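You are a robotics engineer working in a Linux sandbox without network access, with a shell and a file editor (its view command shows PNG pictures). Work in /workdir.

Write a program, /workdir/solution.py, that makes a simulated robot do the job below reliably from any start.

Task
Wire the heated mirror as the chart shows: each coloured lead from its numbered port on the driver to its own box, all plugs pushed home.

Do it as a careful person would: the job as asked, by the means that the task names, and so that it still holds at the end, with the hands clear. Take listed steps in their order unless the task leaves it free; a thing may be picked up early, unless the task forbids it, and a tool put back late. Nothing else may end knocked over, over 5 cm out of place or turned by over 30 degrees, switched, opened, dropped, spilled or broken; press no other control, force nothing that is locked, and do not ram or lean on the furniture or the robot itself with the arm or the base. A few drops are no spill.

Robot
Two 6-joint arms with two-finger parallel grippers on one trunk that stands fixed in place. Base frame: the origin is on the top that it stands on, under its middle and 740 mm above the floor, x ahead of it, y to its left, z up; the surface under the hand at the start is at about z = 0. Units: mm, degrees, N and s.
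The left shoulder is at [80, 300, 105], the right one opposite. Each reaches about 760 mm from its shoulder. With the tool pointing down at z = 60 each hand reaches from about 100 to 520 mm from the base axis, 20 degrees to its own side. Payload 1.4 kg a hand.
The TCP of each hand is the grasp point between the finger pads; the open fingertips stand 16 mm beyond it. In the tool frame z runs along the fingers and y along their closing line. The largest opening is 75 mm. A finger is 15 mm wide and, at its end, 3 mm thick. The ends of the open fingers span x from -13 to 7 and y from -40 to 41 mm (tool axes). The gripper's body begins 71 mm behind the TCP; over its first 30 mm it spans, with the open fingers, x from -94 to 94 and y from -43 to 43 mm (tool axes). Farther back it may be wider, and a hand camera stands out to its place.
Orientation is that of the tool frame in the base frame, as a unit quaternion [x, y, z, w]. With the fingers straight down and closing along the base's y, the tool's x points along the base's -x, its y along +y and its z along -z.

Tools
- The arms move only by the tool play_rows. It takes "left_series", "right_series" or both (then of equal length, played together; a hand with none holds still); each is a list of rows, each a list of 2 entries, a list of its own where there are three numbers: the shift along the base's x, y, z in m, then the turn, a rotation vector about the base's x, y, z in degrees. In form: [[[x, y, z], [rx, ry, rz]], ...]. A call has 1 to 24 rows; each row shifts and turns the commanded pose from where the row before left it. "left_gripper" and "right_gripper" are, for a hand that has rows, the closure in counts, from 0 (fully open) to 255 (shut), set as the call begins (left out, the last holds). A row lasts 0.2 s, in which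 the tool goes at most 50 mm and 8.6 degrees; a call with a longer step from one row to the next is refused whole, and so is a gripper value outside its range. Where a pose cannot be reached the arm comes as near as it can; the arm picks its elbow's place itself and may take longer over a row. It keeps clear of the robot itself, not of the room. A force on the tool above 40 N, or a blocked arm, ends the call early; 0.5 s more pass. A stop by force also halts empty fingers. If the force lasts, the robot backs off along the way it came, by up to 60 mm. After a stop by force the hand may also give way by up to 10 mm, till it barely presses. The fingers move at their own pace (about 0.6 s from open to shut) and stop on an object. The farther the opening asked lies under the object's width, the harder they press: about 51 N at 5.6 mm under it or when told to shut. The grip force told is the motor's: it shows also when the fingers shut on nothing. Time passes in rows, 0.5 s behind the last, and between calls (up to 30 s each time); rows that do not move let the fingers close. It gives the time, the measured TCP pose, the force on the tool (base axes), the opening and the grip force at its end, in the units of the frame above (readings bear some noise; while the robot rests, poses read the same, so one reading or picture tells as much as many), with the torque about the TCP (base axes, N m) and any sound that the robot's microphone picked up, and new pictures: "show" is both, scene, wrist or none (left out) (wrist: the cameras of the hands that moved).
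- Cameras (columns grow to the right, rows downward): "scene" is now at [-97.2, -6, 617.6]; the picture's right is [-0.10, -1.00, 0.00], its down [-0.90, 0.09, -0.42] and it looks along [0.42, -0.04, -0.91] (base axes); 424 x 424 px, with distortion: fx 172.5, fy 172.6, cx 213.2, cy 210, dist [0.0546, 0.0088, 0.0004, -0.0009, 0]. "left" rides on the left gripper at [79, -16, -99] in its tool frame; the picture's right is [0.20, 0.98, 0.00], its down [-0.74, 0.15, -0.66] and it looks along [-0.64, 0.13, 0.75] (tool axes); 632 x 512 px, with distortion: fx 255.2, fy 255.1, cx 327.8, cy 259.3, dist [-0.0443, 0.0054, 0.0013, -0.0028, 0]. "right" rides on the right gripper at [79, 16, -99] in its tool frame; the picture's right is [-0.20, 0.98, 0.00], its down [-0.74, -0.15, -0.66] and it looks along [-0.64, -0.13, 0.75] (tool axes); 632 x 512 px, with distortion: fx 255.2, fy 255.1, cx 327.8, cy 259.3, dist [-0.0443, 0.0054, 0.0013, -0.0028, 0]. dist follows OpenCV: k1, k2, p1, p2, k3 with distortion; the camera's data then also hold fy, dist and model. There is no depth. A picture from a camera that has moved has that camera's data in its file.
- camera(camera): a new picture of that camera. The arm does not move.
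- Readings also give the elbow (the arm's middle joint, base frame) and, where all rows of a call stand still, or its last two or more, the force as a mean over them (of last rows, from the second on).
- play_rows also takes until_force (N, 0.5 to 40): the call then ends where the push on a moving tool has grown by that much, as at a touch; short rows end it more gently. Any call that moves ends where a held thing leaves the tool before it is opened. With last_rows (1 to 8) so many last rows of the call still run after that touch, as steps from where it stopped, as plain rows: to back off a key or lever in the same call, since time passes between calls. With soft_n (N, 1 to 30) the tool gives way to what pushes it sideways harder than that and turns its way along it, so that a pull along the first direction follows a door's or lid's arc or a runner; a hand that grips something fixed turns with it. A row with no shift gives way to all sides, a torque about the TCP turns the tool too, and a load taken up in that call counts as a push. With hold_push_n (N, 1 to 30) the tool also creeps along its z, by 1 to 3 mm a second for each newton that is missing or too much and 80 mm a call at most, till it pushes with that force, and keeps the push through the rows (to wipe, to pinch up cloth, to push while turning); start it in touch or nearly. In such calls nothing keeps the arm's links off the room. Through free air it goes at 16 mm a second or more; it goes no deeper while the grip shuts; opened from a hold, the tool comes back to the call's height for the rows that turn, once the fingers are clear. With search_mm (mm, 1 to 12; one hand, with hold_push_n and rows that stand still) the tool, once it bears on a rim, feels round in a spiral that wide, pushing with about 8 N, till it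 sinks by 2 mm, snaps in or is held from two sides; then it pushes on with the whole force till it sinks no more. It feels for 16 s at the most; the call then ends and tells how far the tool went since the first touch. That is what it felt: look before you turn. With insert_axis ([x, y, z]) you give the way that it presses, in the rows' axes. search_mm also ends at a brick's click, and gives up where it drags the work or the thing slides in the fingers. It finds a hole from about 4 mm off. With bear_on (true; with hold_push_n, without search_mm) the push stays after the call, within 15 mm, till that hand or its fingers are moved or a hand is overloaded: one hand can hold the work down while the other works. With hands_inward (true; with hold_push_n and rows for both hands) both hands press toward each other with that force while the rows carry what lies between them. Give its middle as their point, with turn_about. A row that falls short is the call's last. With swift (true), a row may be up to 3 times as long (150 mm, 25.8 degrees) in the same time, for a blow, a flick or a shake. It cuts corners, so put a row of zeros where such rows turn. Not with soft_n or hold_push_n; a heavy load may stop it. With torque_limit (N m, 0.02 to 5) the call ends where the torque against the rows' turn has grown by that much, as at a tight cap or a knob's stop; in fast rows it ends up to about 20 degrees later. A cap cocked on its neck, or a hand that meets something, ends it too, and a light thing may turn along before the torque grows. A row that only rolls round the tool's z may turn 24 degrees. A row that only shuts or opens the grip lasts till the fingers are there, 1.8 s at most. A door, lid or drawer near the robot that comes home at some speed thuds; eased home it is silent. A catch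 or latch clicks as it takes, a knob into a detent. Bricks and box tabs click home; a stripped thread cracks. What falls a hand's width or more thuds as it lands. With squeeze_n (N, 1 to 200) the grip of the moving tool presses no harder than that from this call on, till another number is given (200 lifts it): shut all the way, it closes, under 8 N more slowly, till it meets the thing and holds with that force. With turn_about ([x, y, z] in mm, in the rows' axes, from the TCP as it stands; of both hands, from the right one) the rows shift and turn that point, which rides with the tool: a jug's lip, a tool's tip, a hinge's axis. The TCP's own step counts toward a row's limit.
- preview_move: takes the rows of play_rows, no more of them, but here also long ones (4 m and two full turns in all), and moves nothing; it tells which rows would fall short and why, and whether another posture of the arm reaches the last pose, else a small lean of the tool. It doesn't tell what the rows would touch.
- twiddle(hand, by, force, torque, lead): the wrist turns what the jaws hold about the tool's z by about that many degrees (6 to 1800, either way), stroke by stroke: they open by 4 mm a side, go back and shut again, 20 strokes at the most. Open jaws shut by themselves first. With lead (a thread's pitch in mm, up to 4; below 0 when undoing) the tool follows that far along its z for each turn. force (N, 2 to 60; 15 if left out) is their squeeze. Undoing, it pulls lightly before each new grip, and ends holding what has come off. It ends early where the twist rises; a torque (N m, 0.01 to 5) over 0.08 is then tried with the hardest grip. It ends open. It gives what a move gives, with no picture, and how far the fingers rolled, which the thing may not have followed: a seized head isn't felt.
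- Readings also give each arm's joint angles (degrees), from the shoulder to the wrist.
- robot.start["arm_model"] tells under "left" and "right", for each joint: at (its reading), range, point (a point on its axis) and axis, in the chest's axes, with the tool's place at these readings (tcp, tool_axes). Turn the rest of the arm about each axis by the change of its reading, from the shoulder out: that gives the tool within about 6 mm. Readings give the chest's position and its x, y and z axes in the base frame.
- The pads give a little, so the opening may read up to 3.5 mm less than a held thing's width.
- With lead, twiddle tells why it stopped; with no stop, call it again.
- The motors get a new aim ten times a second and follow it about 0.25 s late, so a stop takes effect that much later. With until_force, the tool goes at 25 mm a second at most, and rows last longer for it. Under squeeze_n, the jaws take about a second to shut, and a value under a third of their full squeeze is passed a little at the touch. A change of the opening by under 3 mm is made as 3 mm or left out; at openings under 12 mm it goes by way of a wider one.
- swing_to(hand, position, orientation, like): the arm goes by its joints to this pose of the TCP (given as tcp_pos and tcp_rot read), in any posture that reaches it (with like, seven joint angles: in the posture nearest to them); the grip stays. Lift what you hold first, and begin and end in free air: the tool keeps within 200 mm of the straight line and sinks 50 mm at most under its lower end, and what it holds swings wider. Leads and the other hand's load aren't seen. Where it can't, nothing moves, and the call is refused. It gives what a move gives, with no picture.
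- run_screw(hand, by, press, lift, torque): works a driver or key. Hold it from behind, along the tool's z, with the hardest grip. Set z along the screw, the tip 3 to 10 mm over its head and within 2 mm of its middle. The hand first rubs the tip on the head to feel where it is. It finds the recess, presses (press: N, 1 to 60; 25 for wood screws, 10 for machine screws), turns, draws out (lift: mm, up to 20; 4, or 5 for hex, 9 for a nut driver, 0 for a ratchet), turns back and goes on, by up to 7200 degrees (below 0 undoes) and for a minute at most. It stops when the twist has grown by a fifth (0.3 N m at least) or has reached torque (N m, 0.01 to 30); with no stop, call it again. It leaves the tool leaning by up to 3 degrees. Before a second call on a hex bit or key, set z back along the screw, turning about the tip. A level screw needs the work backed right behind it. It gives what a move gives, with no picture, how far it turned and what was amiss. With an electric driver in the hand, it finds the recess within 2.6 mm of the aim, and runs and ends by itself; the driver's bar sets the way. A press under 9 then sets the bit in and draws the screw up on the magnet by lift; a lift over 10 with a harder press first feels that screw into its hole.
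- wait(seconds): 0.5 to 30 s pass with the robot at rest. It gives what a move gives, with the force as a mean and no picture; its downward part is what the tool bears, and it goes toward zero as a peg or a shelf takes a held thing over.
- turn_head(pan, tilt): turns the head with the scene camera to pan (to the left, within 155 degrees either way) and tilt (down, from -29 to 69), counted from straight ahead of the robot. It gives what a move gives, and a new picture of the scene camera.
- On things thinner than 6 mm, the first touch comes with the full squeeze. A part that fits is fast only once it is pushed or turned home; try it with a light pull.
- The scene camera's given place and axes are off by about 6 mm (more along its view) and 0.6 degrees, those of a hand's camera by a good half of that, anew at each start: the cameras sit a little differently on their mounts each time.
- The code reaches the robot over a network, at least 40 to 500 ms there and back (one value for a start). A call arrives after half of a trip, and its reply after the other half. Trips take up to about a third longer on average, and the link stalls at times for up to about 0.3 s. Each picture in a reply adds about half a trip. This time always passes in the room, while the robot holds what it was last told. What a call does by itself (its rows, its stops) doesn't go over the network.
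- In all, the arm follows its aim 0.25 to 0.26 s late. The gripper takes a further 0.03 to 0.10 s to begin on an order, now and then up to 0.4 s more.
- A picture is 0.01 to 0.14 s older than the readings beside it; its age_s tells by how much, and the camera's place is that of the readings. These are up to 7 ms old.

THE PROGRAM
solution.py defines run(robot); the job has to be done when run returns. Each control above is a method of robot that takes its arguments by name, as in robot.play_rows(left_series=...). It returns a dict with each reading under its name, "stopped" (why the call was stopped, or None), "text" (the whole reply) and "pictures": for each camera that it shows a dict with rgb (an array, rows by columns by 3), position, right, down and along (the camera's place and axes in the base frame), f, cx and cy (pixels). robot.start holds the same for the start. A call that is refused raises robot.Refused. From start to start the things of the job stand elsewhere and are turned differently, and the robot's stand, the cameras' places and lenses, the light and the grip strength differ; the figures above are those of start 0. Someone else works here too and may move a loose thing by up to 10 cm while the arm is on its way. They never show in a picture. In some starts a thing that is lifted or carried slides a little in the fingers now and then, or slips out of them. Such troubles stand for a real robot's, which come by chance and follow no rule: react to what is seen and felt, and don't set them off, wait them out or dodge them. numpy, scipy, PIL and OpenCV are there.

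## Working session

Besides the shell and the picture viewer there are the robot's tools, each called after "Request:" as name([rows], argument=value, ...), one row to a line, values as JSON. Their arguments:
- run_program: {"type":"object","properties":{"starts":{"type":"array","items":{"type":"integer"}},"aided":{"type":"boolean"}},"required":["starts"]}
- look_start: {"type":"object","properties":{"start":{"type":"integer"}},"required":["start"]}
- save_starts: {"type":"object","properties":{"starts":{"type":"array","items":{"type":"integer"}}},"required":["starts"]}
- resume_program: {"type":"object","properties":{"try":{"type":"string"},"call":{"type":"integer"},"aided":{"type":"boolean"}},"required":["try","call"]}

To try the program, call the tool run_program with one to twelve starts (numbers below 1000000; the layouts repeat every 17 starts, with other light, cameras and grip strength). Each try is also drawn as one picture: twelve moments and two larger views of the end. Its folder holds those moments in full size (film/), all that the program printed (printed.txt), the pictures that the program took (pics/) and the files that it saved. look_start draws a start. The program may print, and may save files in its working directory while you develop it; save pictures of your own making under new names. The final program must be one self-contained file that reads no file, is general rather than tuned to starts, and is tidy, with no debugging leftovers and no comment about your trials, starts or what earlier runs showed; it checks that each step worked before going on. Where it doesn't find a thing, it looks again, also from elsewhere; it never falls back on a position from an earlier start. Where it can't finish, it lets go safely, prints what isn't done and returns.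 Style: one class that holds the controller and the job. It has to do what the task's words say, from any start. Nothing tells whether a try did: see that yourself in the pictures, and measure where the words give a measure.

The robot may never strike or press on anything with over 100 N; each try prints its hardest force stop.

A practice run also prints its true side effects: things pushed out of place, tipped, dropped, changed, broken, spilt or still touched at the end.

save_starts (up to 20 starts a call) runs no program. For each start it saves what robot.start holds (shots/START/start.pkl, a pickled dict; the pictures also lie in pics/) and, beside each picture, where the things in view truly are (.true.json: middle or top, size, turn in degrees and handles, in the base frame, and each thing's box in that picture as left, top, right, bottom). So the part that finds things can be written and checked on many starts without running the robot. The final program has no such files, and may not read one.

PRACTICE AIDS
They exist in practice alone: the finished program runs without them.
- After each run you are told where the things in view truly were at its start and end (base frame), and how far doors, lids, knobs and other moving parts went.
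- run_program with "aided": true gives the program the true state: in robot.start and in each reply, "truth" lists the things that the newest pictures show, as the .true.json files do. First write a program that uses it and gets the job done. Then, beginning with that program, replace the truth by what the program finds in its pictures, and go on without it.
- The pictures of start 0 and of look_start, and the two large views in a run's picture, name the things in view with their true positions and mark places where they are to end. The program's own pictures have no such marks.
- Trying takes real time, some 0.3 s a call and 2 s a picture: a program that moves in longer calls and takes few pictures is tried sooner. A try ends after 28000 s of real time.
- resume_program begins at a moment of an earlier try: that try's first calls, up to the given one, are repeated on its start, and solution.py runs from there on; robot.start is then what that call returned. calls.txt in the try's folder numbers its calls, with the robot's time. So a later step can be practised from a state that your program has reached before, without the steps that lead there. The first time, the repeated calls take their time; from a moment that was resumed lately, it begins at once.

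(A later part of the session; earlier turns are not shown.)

```bash
cd /workdir; wc -l part_a.py part_b.py; cat part_a.py
```

```text
  719 part_a.py
 1170 part_b.py
 1889 total
"""Wires the heated mirror as its chart shows.

Each plug is carried onto the mirror, and if need be laid down and taken again, until a hand holds it the right
way round for its socket. That hand's camera measures the mirror and the held plug and steers the pin into the
hole, while the other hand holds the mirror down. At the end each plug is looked at to see that it is home.
Units: mm, degrees, N. Poses are 4 x 4 matrices.
"""
import re
from collections import Counter
from itertools import islice, product
from types import SimpleNamespace

import cv2
import numpy as np
from numpy.linalg import inv, norm
from scipy.sparse.csgraph import connected_components, dijkstra
from scipy.spatial import ConvexHull, cKDTree
from scipy.spatial.transform import Rotation

# The mirror in its own frame: origin on the table under its middle, x toward the driver, z up.
GLASS_Z, BOX_TOP, BOARD_Z = 12.0, 53.0, 8.0
GLASS_HALF = (139.0, 199.0)
PAD = (-110.0, 20.0, 100.0)
TRACE_FIRST, TRACE_PITCH, TRACE_WIDTH, TRACE_TURN = 6.7, 12.97, 3.75, 87.85
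BOXES = np.array([[[77.8, -90, GLASS_Z], [123.5, 90, 53]],
                  [[80, 132, GLASS_Z], [116, 178, 53]], [[80, -178, GLASS_Z], [116, -132, 53]],
                  [[-107, 129.5, GLASS_Z], [-63, 179, 53]], [[-107, -179, GLASS_Z], [-63, -129.5, 53]]])
SOCKET_Z = 33.0
# Mouth (x, y), heading of a pin going in, radius of the hole.
SOCKETS = {'1': (77.8, 63, 0, 2.9), '2': (77.8, 21, 0, 2.0), '3': (77.8, -21, 0, 2.9), '4': (77.8, -63, 0, 2.9),
           'LAMP A': (80, 155, 0, 2.9), 'LAMP B': (80, -155, 0, 2.9),
           'HEATER': (-85, 129.5, 90, 2.9), 'SENSOR': (-85, -129.5, -90, 2.0)}

# A plug in its own frame: origin in the middle of its body, x along the pin.
BODY = np.array([14.0, 6.5, 6.5])
PIN_LENGTH = {'yellow': 9.5, 'red': 9.5, 'green': 9.5, 'blue': 13.5}
COLOURS = tuple(PIN_LENGTH)
# How far from the mirror's middle leads are sought.
LEADS_WITHIN = 720.0


def frame(rotation=None, place=(0, 0, 0)):
    pose = np.eye(4)
    if rotation is not None:
        pose[:3, :3] = rotation
    pose[:3, 3] = place
    return pose


def shifted(x=0.0, y=0.0, z=0.0):
    return frame(None, (x, y, z))


def turned(x=0.0, y=0.0, z=0.0):
    """The turn with this rotation vector."""
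    return frame(cv2.Rodrigues(np.radians([x, y, z]).astype(float))[0])


def spun(axis, angles):
    """Turns about the x (0), y (1) or z (2) axis, for one angle or a stack of them."""
    first, second = (axis + 1) % 3, (axis + 2) % 3
    poses = np.tile(np.eye(4), (*np.shape(angles), 1, 1))
    poses[..., first, first] = poses[..., second, second] = np.cos(np.radians(angles))
    poses[..., second, first] = np.sin(np.radians(angles))
    poses[..., first, second] = -poses[..., second, first]
    return poses


def flat_pose(x, y, z, heading):
    return shifted(x, y, z) @ turned(z=heading)


def turn_of(pose):
    return Rotation.from_matrix(pose[:3, :3]).as_rotvec(degrees=True)


def heading_of(vector):
    return np.degrees(np.arctan2(vector[1], vector[0]))


def wrapped(angle):
    return (angle + 180) % 360 - 180


def moved(pose, points):
    return np.asarray(points, float) @ pose[:3, :3].T + pose[:3, 3]


def points_of(poses, points):
    """Points given in each of a stack of poses."""
    return np.einsum('...ij,kj->...ki', poses[..., :3, :3], np.array(points, float)) + poses[..., None, :3, 3]


def pitch_of(pose):
    return -np.degrees(np.arcsin(pose[2, 0]))


def unrolled(pose):
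    """The pose turned about its x axis till its y axis lies level."""
    return flat_pose(*pose[:3, 3], heading_of(pose[:, 0])) @ turned(y=pitch_of(pose))


def socket_pose(name):
    x, y, heading, _ = SOCKETS[name]
    return flat_pose(x, y, SOCKET_Z, heading)


def box_corners(low, high):
    return np.array(list(product(*zip(low, high))), float)


def hidden(solids, points, eye):
    """Which points the convex solids, each given by its faces' equations, hide from eye."""
    covered = np.zeros(len(points), bool)
    for faces in solids:
        outside, rate = points @ faces[:, :3].T + faces[:, 3], (eye - points) @ faces[:, :3].T
        crossing = -outside / np.where(np.abs(rate) < 1e-9, 1e-9, rate)
        enter, leave = np.where(rate < 0, crossing, 0).max(1), np.where(rate < 0, 1, crossing).min(1)
        covered |= leave > np.maximum(enter, 0)
    return covered


# ---------------------------------------------------------------- arms

SIDES = {'left': 1, 'right': -1}
OTHER = {'left': 'right', 'right': 'left'}
UPPER_ARM, FOREARM, FOREARM_BEND, WRIST_LINK = 264.0, 252.2, 13.76, 74.0
WRIST_TO_TCP = np.array([44.0, 0.0, 166.2])
JOINT_STIFFNESS = np.array([70.0, 70, 70, 11.5, 11.5, 11.5])  # N m per radian
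JOINT_LIMITS = np.array([[-130, -80, 35, -88, -80, -118], [130, 110, 170, 88, 80, 118]])
# The room that the robot keeps round its right arm, as balls on the links: link, x, y, z, radius.
ARM_BALLS = np.array([(0, -21, 0, -21, 67), (0, -6, 0, -126, 44), (0, -6, 0, -230, 51), (0, -10, 0, -277, 55),
                      (1, -43, 0, 168, 52), (1, -31, 0, 125, 37), (1, -80, 0, 52, 88), (2, 40, 0, 63, 33),
                      (2, 6, 0, -4, 50), (3, 2, 0, 64, 36), (3, 4, 0, 5, 38), (4, -16, 0, -119, 20),
                      (4, -40, 0, -70, 20), (4, -8, 0, -10, 15), (4, 95, 28, -115, 8)]
                     + [(4, x, side * y, z, radius) for side in (1, -1) for x, y, z, radius in (
                         (2, 43, 9, 4), (-25, 48, -2, 1), (6, 67, -62, 2), (-33, 72, -59, 0), (-77, 69, -53, 1),
                         (-99, 54, -61, 2), (64, 24, -108, 4))])
HAND_BALLS = ARM_BALLS[ARM_BALLS[:, 0] == 4, 1:]
# What the right hand truly fills, with its shut fingers, its body and its camera: x, y, z, radius.
SOLID_BALLS = np.array([(0, 0, 6, 12), (-10, 0, -13, 20), (-17, 0, -42, 28), (-12, 22, -78, 26), (-12, -22, -78, 26),
                        (-68, 22, -78, 26), (-68, -22, -78, 26), (-44, 0, -125, 36), (30, 10, -120, 15),
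                        (80, 16, -108, 26)])
# The arms' bases and their plates, the head's mast and its foot, as upright slabs at both sides:
# x, y, half width along y, top, rounding.
ROBOT_PARTS = np.array([(60, 300, 0, 128, 60), (60, 300, 75, 42, 40), (5, 0, 0, 700, 15), (5, 0, 13, 38, 45)])


def arm_base(hand):
    return np.array([60.0, 300.0 * SIDES[hand], 105.0])


def links_of(hand, joints):
    """The poses of the arm's links from the elbow to the tool, for one set of joint angles or a stack of them."""
    heading, shoulder, bend, pitch, swing, roll = np.moveaxis(joints, -1, 0)
    elbow = shifted(*arm_base(hand)) @ spun(2, heading) @ shifted(20) @ spun(1, shoulder) @ shifted(z=UPPER_ARM)
    forearm = elbow @ spun(1, bend - FOREARM_BEND)
    wrist = forearm @ shifted(z=FOREARM) @ spun(1, pitch + FOREARM_BEND - 90)
    hub = wrist @ shifted(WRIST_LINK) @ spun(2, swing)
    return elbow, forearm, wrist, hub, hub @ spun(0, -roll) @ spun(1, 90) @ shifted(*WRIST_TO_TCP)


def tool_pose(hand, joints):
    return links_of(hand, joints)[-1]


def joints_for(hand, poses):
    """The inverse of tool_pose, for one pose or a stack of them."""
    axes = np.moveaxis(poses[..., :3, :3], (-2, -1), (0, 1))
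    x, y, z = np.moveaxis(poses[..., :3, 3] - poses[..., :3, :3] @ WRIST_TO_TCP - arm_base(hand), -1, 0)
    heading = np.arctan2(y, x)
    out = np.cos(heading) * axes[0] + np.sin(heading) * axes[1]
    across = np.cos(heading) * axes[1] - np.sin(heading) * axes[0]
    swing, dip = np.arcsin(np.clip(across[2], -1, 1)), np.arctan2(-axes[2, 2], out[2])
    along = np.cos(dip) * out[1] - np.sin(dip) * axes[2, 1]
    roll = np.arctan2(-np.sin(dip) * out[1] - np.cos(dip) * axes[2, 1],
                      np.cos(swing) * across[1] - np.sin(swing) * along)
    reach, rise = np.hypot(x, y) - 20 - WRIST_LINK * np.cos(dip), z + WRIST_LINK * np.sin(dip)
    span = np.hypot(reach, rise)
    lift = np.arccos(np.clip((UPPER_ARM ** 2 + span ** 2 - FOREARM ** 2) / (2 * UPPER_ARM * span), -1, 1))
    bend = np.arccos(np.clip((span ** 2 - UPPER_ARM ** 2 - FOREARM ** 2) / (2 * UPPER_ARM * FOREARM), -1, 1))
    shoulder, elbow = np.arctan2(reach, rise) - lift, bend + np.radians(FOREARM_BEND)
    return np.degrees(np.stack([heading, shoulder, elbow, dip - shoulder - elbow + np.pi / 2, swing, roll], -1))


def loaded(hand, joints, point, force):
    """The joints' aims at which the soft arm stays as it is and puts a pure force on a point of the tool."""
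    nudged = joints[..., None, :] + np.r_[np.zeros((1, 6)), np.eye(6) / 10]
    places = points_of(tool_pose(hand, nudged), [point])[..., 0, :]
    levers = (places[..., 1:, :] - places[..., :1, :]) / np.radians(0.1) / 1000
    return joints + np.degrees((levers * force[..., None, :]).sum(-1) / JOINT_STIFFNESS)


def room_in(joints):
    """How many degrees each joint keeps from its limits."""
    return np.minimum(joints - JOINT_LIMITS[0], JOINT_LIMITS[1] - joints)


def arm_balls(hand, joints):
    """The centres of the balls round the arm."""
    return np.concatenate([points_of(link, ARM_BALLS[ARM_BALLS[:, 0] == index, 1:4] * (1, -SIDES[hand], 1))
                           for index, link in enumerate(links_of(hand, joints))], -2)


def ball_clearance(balls, other, radii):
    """How far two sets of balls keep from each other, given their centres."""
    apart = norm(balls[..., :, None, :] - other[..., None, :, :], axis=-1)
    return (apart - radii[:, None] - radii).min((-2, -1))


def body_clearance(hand, tools):
    """How far the hand keeps from the robot's fixed parts at these poses."""
    x, y, z = np.moveaxis(points_of(tools, HAND_BALLS[:, :3] * (1, -SIDES[hand], 1)), -1, 0)[..., None]
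    middle_x, middle_y, half, top, rounding = ROBOT_PARTS.T
    outside = np.maximum([np.abs(x - middle_x), np.abs(np.abs(y) - middle_y) - half, z - top], 0)
    return (norm(outside, axis=0) - rounding - HAND_BALLS[:, 3:]).min((-2, -1))


# ---------------------------------------------------------------- pictures

def make_view(picture):
    """A picture with its lens and its read pose, white-balanced."""
    rgb = cv2.GaussianBlur(picture['rgb'].astype(np.float32), (0, 0), 0.6) + 4
    some = rgb[::4, ::4].reshape(-1, 3)
    some = some[(some[:, 1] > 70) & (some.max(1) < 245)]
    chroma = np.log(some / some[:, 1:2])
    grey = np.array([0.08, 0, -0.12])
    for width in (0.16, 0.1):
        near = norm(chroma - grey, axis=1) < width
        if near.sum() > 200:
            grey = np.median(chroma[near], axis=0)
    axes = Rotation.from_matrix(np.array([picture['right'], picture['down'], picture['along']]).T).as_matrix()
    return SimpleNamespace(rgb=rgb / np.exp(grey).astype(np.float32), pose=frame(axes, picture['position']),
                           f=np.array([picture['f'], picture.get('fy', picture['f'])]),
                           c=np.array([picture['cx'], picture['cy']]),
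                           dist=np.array(picture.get('dist', np.zeros(5)), float), masks={}, blinds=[])


def project(view, points):
    """Pixels of points given in the camera's frame."""
    depth = np.maximum(points[..., 2], 1e-3)
    x, y = points[..., 0] / depth, points[..., 1] / depth
    r = np.minimum(x * x + y * y, 5)
    k1, k2, p1, p2, k3 = view.dist
    gain = 1 + r * (k1 + r * (k2 + r * k3))
    bent = [x * gain + 2 * p1 * x * y + p2 * (r + 2 * x * x), y * gain + p1 * (r + 2 * y * y) + 2 * p2 * x * y]
    return np.clip(np.stack(bent, -1) * view.f + view.c, -3000, 3000)


def rays_of(view, camera, pixels):
    matrix = np.array([[view.f[0], 0, view.c[0]], [0, view.f[1], view.c[1]], [0, 0, 1]])
    flat = cv2.undistortPoints(np.array(pixels, float).reshape(-1, 1, 2), matrix, view.dist).reshape(-1, 2)
    return np.c_[flat, np.ones(len(flat))] @ camera[:3, :3].T


def on_plane(view, camera, pixels, height):
    """Where the rays of these pixels meet a level plane; nan for rays that do not go down."""
    rays = rays_of(view, camera, pixels)
    drop = np.where(rays[:, 2] < -0.15, rays[:, 2], np.nan)
    return camera[:3, 3] + rays * ((height - camera[2, 3]) / drop)[:, None]


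def sample(image, pixels, outside=0.0):
    pixels = np.asarray(pixels, np.float32)
    grid = pixels if pixels.ndim == 3 else pixels[None]
    values = cv2.remap(image, grid[..., 0], grid[..., 1], cv2.INTER_LINEAR, borderValue=(outside,) * 3)
    return values if pixels.ndim == 3 else values[0]


def colour_mask(view, colour):
    """How much each pixel has a lead's colour, 0 to 1. Grey, wood and copper give 0."""
    if colour not in view.masks:
        a, b = np.log(view.rgb[..., 0] / view.rgb[..., 1]), np.log(view.rgb[..., 2] / view.rgb[..., 1])
        off_wood = 0.8 * a + 0.6 * b
        amount = {'red': np.minimum(off_wood / 0.7, (0.35 - b) / 0.2),
                  'green': np.minimum(-a / 0.55, (0.15 - b) / 0.45),
                  'yellow': np.minimum(-off_wood / 0.38, (a + 0.25) / 0.25),
                  'blue': np.minimum(b / 0.45, (0.1 - a) / 0.35)}[colour]
        lit = np.clip((view.rgb.max(2) - 22) / 20, 0, 1)
        view.masks[colour] = np.clip((amount - 0.15) / 0.7, 0, 1) * lit
    return view.masks[colour]


def colour_strength(view, colour):
    """A lead's colour as a linear mix of the channels, so that its edges lie true whatever is behind them."""
    mix = {'red': (0.46, -1, 0.54), 'blue': (-0.4, -0.6, 1)}.get(colour, (-0.46, 1, -0.54))
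    return np.maximum(view.rgb @ np.array(mix, np.float32), 0)


# ---------------------------------------------------------------- fitting outlines to pictures
# An outline has a row for each edge sample: point, direction of the edge, direction in which the image
# rises across it, and the image's channel.

def edge_samples(start, end, rising, channel, count):
    start, end = np.array(start, float), np.array(end, float)
    along = (end - start) / norm(end - start)
    return [[*(start + part * (end - start)), *along, *rising, channel] for part in (np.arange(count) + 0.5) / count]


def rounded_box_outline(low, high, fillet, eye, spacing):
    """The silhouette of a box with rounded edges as seen from eye."""
    low, high = np.array(low) + fillet, np.array(high) - fillet
    parts = []
    for axis in range(3):
        first, second = (axis + 1) % 3, (axis + 2) % 3
        count = int(np.ceil((high[axis] - low[axis]) / spacing))
        for a, b in ((-1, -1), (-1, 1), (1, -1), (1, 1)):
            points = np.zeros((count, 3))
            points[:, axis] = low[axis] + (np.arange(count) + 0.5) / count * (high[axis] - low[axis])
            points[:, first], points[:, second] = (high if a > 0 else low)[first], (high if b > 0 else low)[second]
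            out = np.zeros(3)
            out[first], out[second] = eye[second] - points[0, second], points[0, first] - eye[first]
            out *= np.sign(out[first] * a + out[second] * b) / (norm(out) + 1e-9)
            if min(out[first] * a, out[second] * b) > 0:
                parts.append(np.c_[points + fillet * out, np.tile([*np.eye(3)[axis], *-out, 0], (count, 1))])
< truncated lines 320-452 >
...se, outline[:, :3])
    leads = cv2.dilate(np.max([colour_mask(view, colour) for colour in COLOURS], axis=0), np.ones((5, 5)))
    return outline[~hidden(BOX_SOLIDS, outline[:, :3], eye) & ~hidden(view.blinds, points, np.zeros(3))
                   & (sample(leads, project(view, points)) < 0.5)]


def mirror_image(view):
    red, blue = view.rgb[..., 0], view.rgb[..., 2]
    return np.dstack([np.log(view.rgb.mean(2) + 4), 2.5 * (red - blue) / (red + blue + 8)])


def fit_mirror(view, guess, spread):
    """Fits the mirror's pose in the camera's frame, sought up to spread mm round the guess; if far, also askew."""
    image, outline, doubt = mirror_image(view), mirror_outline(view, guess), np.array([25, 25, 15, 5, 5, 5])
    offsets = np.arange(-spread, spread + 0.1, 6.5)
    starts = [guess @ shifted(x, y) for x in offsets for y in offsets if x or y]
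    if spread > 20:
        trials = np.random.default_rng(0).normal(0, (3, 3, 3, 12, 12, 12), (450, 6))
        starts += [turned(*trial[:3]) @ shifted(*trial[3:]) @ guess for trial in trials]
    rough = [fit_outline(view, image, outline[::2], start, (8, 5, 3), doubt) for start in starts]
    starts = [guess] + [fit.pose for fit in sorted(rough, key=lambda fit: -fit.good)[:3]]
    fits = [fit_outline(view, image, outline, start, (6, 4, 3, 2), doubt) for start in starts]
    pose = max(fits, key=lambda fit: fit.good).pose
    return fit_outline(view, image, mirror_outline(view, pose), pose, (2, 1.5), doubt)


def spot_mirror(view):
    """The mirror's rough pose in the base frame, from a wide picture, and how well it matches, up to 1."""
    step = 5.0
    x, y = np.meshgrid(np.arange(-150, 760, step), np.arange(-760, 760, step), indexing='ij')
    rgb = sample(view.rgb, project(view, moved(inv(view.pose), np.dstack([x, y, np.full_like(x, GLASS_Z + 5)]))), 90)
    wood = np.clip((rgb[..., 0] - rgb[..., 2]) / (0.25 * (rgb[..., 0] + rgb[..., 2])), 0, 1)
    light = rgb.mean(2) / np.median(rgb.mean(2)[wood > 0.7])
    seen = np.dstack([wood, np.clip(light, 0.6, 1.3) * (1 - wood) + wood]).astype(np.float32)
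    offsets = np.arange(-280, 281, step)
    grid = np.dstack([*np.meshgrid(offsets, offsets, indexing='ij'), np.zeros((len(offsets),) * 2)])
    best = (0.0, None)
    for heading in range(-60, 61, 3):
        u, v, _ = np.moveaxis(moved(turned(z=-heading), grid), -1, 0)
        glass = (np.abs(u) < GLASS_HALF[0]) & (np.abs(v) < GLASS_HALF[1])
        white = (u > PAD[0]) & (u < PAD[1]) & (np.abs(v) < PAD[2])
        for low, high in BOXES:
            white |= (u > low[0]) & (u < high[0] + 20) & (v > low[1]) & (v < high[1])
        near = (np.abs(u) < GLASS_HALF[0] + 30) & (np.abs(v) < GLASS_HALF[1] + 30)
        template = np.dstack([~glass, np.where(white, 1.3, np.where(glass, 0.6, 1.0))]).astype(np.float32)
        template = (template - template[near].mean(0)) * near[..., None]
        match = cv2.matchTemplate(seen, template, cv2.TM_CCORR) / (template ** 2).sum()
        _, score, _, (column, row) = cv2.minMaxLoc(match)
        if score > best[0]:
            best = (score, np.array([x[row, 0] + 280, y[0, column] + 280, heading]))
    return best[1], best[0]


# ---------------------------------------------------------------- plugs

BODY_CORNERS = box_corners(0.4 - BODY, BODY - 0.4)
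ROUND = np.array([[0, np.cos(angle), np.sin(angle)] for angle in np.arange(8) * np.pi / 4])


def taper(start, end, start_radius, end_radius):
    return np.r_[ROUND * start_radius + [start, 0, 0], ROUND * end_radius + [end, 0, 0]]


TAIL = taper(-BODY[0], -BODY[0] - 20, 3.6, 1.9)


def covered(view, pose, solid, pixels, margin):
    """Which pixels lie within margin of a convex solid's picture."""
    hull = cv2.convexHull(project(view, moved(pose, solid)).astype(np.float32))
    return np.array([cv2.pointPolygonTest(hull, (float(u), float(v)), True) > -margin for u, v in pixels], bool)


def plug_outline(view, pose, colour):
    """The silhouette of a plug's body but for what its tail, its pin or the gripper covers."""
    outline = rounded_box_outline(0.45 - BODY, BODY - 0.45, 1.2, inv(pose)[:3, 3], 1.5)
    pixels = project(view, moved(pose, outline[:, :3]))
    unseen = covered(view, pose, TAIL, pixels, 1.0) | hidden(view.blinds, moved(pose, outline[:, :3]), np.zeros(3))
    if inv(pose)[0, 3] > BODY[0]:
        unseen |= covered(view, pose, taper(BODY[0], BODY[0] + PIN_LENGTH[colour], 2.7, 2.7), pixels, 1.0)
    return outline[~unseen]


def fit_plug(view, colour, guess, doubt, reaches=(5, 4, 3, 2, 1.5)):
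    """Fits a plug's pose in the camera's frame."""
    strength = colour_strength(view, colour)
    level = np.median(sample(strength, project(view, moved(guess, BODY_CORNERS * 0.4))))
    image = 0.4 * np.minimum(strength / max(level, 12), 1.5)
    doubt = np.array(doubt, float)
    rough = fit_outline(view, image, plug_outline(view, guess, colour), guess, reaches[:-2], doubt).pose
    return fit_outline(view, image, plug_outline(view, rough, colour), rough, reaches[-2:], doubt, guess)


def plug_likeness(view, colour, pose, slack):
    """How well a plug's shape at this pose matches the colour mask, and the best shift of it in pixels."""
    solids = [project(view, moved(pose, solid)) for solid in (BODY_CORNERS, TAIL)]
    pin = project(view, moved(pose, taper(BODY[0] + 2, BODY[0] + 12, 3, 3)))
    low = np.floor(np.concatenate(solids + [pin]).min(0)) - 4
    size = (np.ceil(np.concatenate(solids + [pin]).max(0)) + 4 - low).astype(int)
    if size.max() > 260:
        return -1.0, np.zeros(2)

    def drawn(points):
        corners = cv2.convexHull(np.round((points - low) * 8).astype(np.int32))
        return cv2.fillConvexPoly(np.zeros(size[::-1], np.uint8), corners, 255, cv2.LINE_8, 3) > 0

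    body, tail = drawn(solids[0]), drawn(solids[1])
    shape = body | tail
    rim = (cv2.dilate(body.astype(np.uint8), np.ones((7, 7))) > 0) | drawn(pin)
    template = (shape - 0.6 * (rim & ~shape)).astype(np.float32)
    patch = cv2.warpAffine(colour_mask(view, colour), np.array([[1, 0, slack - low[0]], [0, 1, slack - low[1]]]),
                           tuple(int(side) + 2 * slack for side in size))
    match = cv2.matchTemplate(patch, template, cv2.TM_CCORR)
    _, best, _, place = cv2.minMaxLoc(match)
    return (2 * best - shape.sum()) / body.sum(), np.array(place) - slack


def height_of(pose):
    """How high the middle of a plug that is turned like this lies above the ground."""
    return 1.3 + (BODY - 1.3) @ np.abs(pose[2, :3])


def resting(view, pose, ground):
    """A plug's pose, moved along the line of sight till the plug rests on the ground."""
    eye, height = view.camera[:3, 3], ground + height_of(pose)
    return frame(pose[:3, :3], eye + (pose[:3, 3] - eye) * (height - eye[2]) / (pose[2, 3] - eye[2]))


def steadied(view, sightings):
    """The last sighting of a lying plug, with the pitch that all of them agree on. Most plugs lie flat."""
    plug, pitch = sightings[-1], np.median([pitch_of(pose) for pose in sightings])
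    change = pitch ** 3 / (pitch ** 2 + 20) - pitch_of(plug)
    return resting(view, plug @ turned(y=change), plug[2, 3] - height_of(plug))


def fit_lying(view, colour, guess, ground, doubt):
    """Fits a plug that rests on the ground, maybe tipped or rolled by its cord. Poses are in the base frame."""
    plugs = []
    for roll in (0, 30, -30):
        pose = unrolled(guess) @ turned(x=roll)
        for _ in range(3):
            pose = resting(view, pose if roll else unrolled(pose), ground)
            fit = fit_plug(view, colour, inv(view.camera) @ pose, (8, 8, doubt, 15 if roll else 2, 6, 15))
            pose = view.camera @ fit.pose
        plugs.append(SimpleNamespace(pose=unrolled(resting(view, pose, ground) if roll else pose),
                                     share=fit.share - (0.05 if roll else 0),
                                     likeness=plug_likeness(view, colour, fit.pose, 1)[0]))
        if plugs[0].share > 0.75 and plugs[0].likeness > 0.5:
            break
    return max(plugs, key=lambda plug: plug.share + plug.likeness)


def find_plugs(view, colour, grounds):
    """The plugs of a colour that lie in view, best first.

    grounds(view, pixel) lists the heights of what may be under a plug there, each with how far it may be off.
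    """
    camera, mask = view.camera, colour_mask(view, colour)
    depth = cv2.GaussianBlur(cv2.distanceTransform((mask > 0.5).astype(np.uint8), cv2.DIST_L2, 5), (0, 0), 1.0)
    rows, columns = np.nonzero((depth >= cv2.dilate(depth, np.ones((5, 5)))) & (depth > 1.8))
    if not len(rows):
        return []
    peaks = np.c_[columns, rows].astype(float)
    places = on_plane(view, camera, peaks, GLASS_Z + 4)
    distances = norm(places - camera[:3, 3], axis=1)
    radii = depth[rows, columns] * moved(inv(camera), places)[:, 2] / view.f[0]
    order = [i for i in np.argsort(distances - 20 * radii) if 3.6 < radii[i] < 16 and distances[i] < 480]
    plugs, tried = [], []
    for index in order:
        if len(tried) >= 10 or any(norm(places[index] - other) < 12 for other in tried):
            continue
        tried.append(places[index])
        for ground, doubt in grounds(view, peaks[index]):
            place = on_plane(view, camera, peaks[index], ground + BODY[2])[0]
            slack = int(2 + 7 * view.f[0] / distances[index])
            tries = [(*plug_likeness(view, colour, inv(camera) @ flat_pose(*place, heading), slack), heading)
                     for heading in range(0, 360, 12)]
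            likeness, offset, heading = max(tries, key=lambda item: item[0])
            if likeness > 0.05:
                place = on_plane(view, camera, peaks[index] + offset, ground + BODY[2])[0]
                plugs.append(fit_lying(view, colour, flat_pose(*place, heading), ground, doubt))
    plugs = sorted((plug for plug in plugs if plug.share > 0.5 and plug.likeness > 0.4),
                   key=lambda plug: -plug.share - plug.likeness)
    return [plug for index, plug in enumerate(plugs)
            if not any(in_line(view, plug.pose, better.pose) for better in plugs[:index])]


def in_line(view, pose, other):
    """Whether two plugs' places are the same as seen from the camera."""
    eye = view.camera[:3, 3]
    return norm(np.cross(other[:3, 3] - eye, pose[:3, 3] - eye)) < 13 * norm(pose[:3, 3] - eye)


def trace_cord(view, colour, plug, lengths):
    """Places on a lying plug's cord at these lengths behind its middle, as far as the picture shows it."""
    pixels = np.argwhere(colour_mask(view, colour) > 0.35)[:, ::-1]
    points = np.nan_to_num(on_plane(view, view.camera, pixels, BOARD_Z), nan=1e4)
    local = moved(inv(plug), points)
    points = points[(norm(local, axis=1) < max(lengths)) & (np.abs(local[:, :2]) > (28, 14)).any(1)]
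    points = np.r_[[moved(plug, (-30, 0, 0))[:2]], 2 * np.unique(np.round(points[:, :2] / 2), axis=0)]
    tree = cKDTree(points)
    for gap in (12.0, 25.0, 45.0):
        along, before = dijkstra(tree.sparse_distance_matrix(tree, gap).tocsr(), indices=0, return_predecessors=True)
        path = [np.where(np.isfinite(along), along, 0).argmax()]
        if along[path[0]] > 90:
            break
    while path[0]:
        path.insert(0, before[path[0]])
    lengths = [length - 30 for length in lengths if length - 30 < along[path[-1]]]
    places = np.array([np.interp(lengths, along[path], points[path, axis]) for axis in (0, 1)]).T
    return points[tree.query(places)[1]]


def spot_plugs(view, colour, mirror):
    """Rough places of small blobs of a colour near the mirror and the arms, from a wide picture, best first."""
    mask = colour_mask(view, colour)
    blobs = cv2.GaussianBlur(mask, (0, 0), 1.3) - 1.5 * cv2.GaussianBlur(mask, (0, 0), 6)
    rows, columns = np.nonzero((blobs >= cv2.dilate(blobs, np.ones((5, 5)))) & (blobs > 0.08))
    order = np.argsort(-blobs[rows, columns])
    places = on_plane(view, view.pose, np.c_[columns, rows][order], 15) if len(order) else []
    return [place[:2] for place in places
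            if -50 < place[0] < 470 and abs(place[1]) < 850 and norm(place - mirror[:3, 3]) < LEADS_WITHIN]


# ---------------------------------------------------------------- the chart
# It is drawn as a map of the mirror. Where the lines meet its labels, in port spacings to the right and down:

CHART_LABELS = {'LAMP A': (-3.8, 0), '1': (-1.5, 0), '2': (-0.5, 0), '3': (0.5, 0), '4': (1.5, 0), 'LAMP B': (3.8, 0),
                'HEATER': (-2.9, 4.3), 'SENSOR': (2.9, 4.3)}
LINE_TINTS = {'yellow': (0.24, -0.97), 'red': (1.0, 0.0), 'green': (-0.77, -0.64), 'blue': (-0.45, 0.89)}


def drawn_lines(view, colour):
    """The two end pixels of each thin line of a colour on a white ground, longest first."""
    ground = cv2.medianBlur(np.clip(view.rgb, 0, 255).astype(np.uint8), 11).astype(np.float32) + 1
    white = (ground.min(2) > 0.8 * ground.max(2)) & (ground.min(2) > 60)
    tint = cv2.GaussianBlur(np.log(view.rgb / ground), (0, 0), 0.7)
    tint, shade = tint[..., ::2] - tint[..., 1:2], -tint.min(2)
    amount = tint @ np.array(LINE_TINTS[colour])
    drawn = (amount > 0.05) & (amount > 0.85 * norm(tint, axis=2)) & (shade > 0.08) & (amount > 0.25 * shade)
    points = np.argwhere(drawn & white)[:, ::-1]
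    if len(points) < 12:
        return []
    tree = cKDTree(points)
    graph = tree.sparse_distance_matrix(tree, 9.0).tocsr()
    _, labels = connected_components(graph)
    lines = []
    for label in np.nonzero(np.bincount(labels) >= 20)[0]:
        ends = [np.argmax(labels == label)]
        for _ in range(2):
            lengths = np.where(labels == label, dijkstra(graph, indices=ends[-1]), 0)
            ends.append(lengths.argmax())
        lines.append((amount[points[labels == label, 1], points[labels == label, 0]].sum(), points[ends[1:]]))
    return [ends for _, ends in sorted(lines, key=lambda line: -line[0])[:5]]


def read_chart(view):
    """Each colour's port and box, or None if no four lines in the picture fit the chart's labels."""
    names = list(CHART_LABELS)
    anchors = np.c_[list(CHART_LABELS.values()), np.ones(8)]
    best, wiring = 0.22, None
    for lines in product(*(drawn_lines(view, colour) for colour in COLOURS)):
        rays = rays_of(view, view.pose, np.concatenate(lines))
        ends = -rays[:, 1:] / (rays @ [0.95, 0, -0.3])[:, None]
        order = np.argsort(ends[:, 1])
        order = np.r_[sorted(order[:6], key=lambda i: ends[i, 0]), sorted(order[6:], key=lambda i: ends[i, 0])]
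        mapping = np.linalg.lstsq(np.c_[ends[order], np.ones(8)], anchors, rcond=None)[0]
        miss = np.sqrt(((np.c_[ends[order], np.ones(8)] @ mapping - anchors) ** 2).sum(1).mean())
        joined = {colour: sorted(names[i] for i in np.nonzero(order // 2 == index)[0])
                  for index, colour in enumerate(COLOURS)}
        if miss < best and all(port.isdigit() and not box.isdigit() for port, box in joined.values()):
            best, wiring = miss, joined
    return wiring
```

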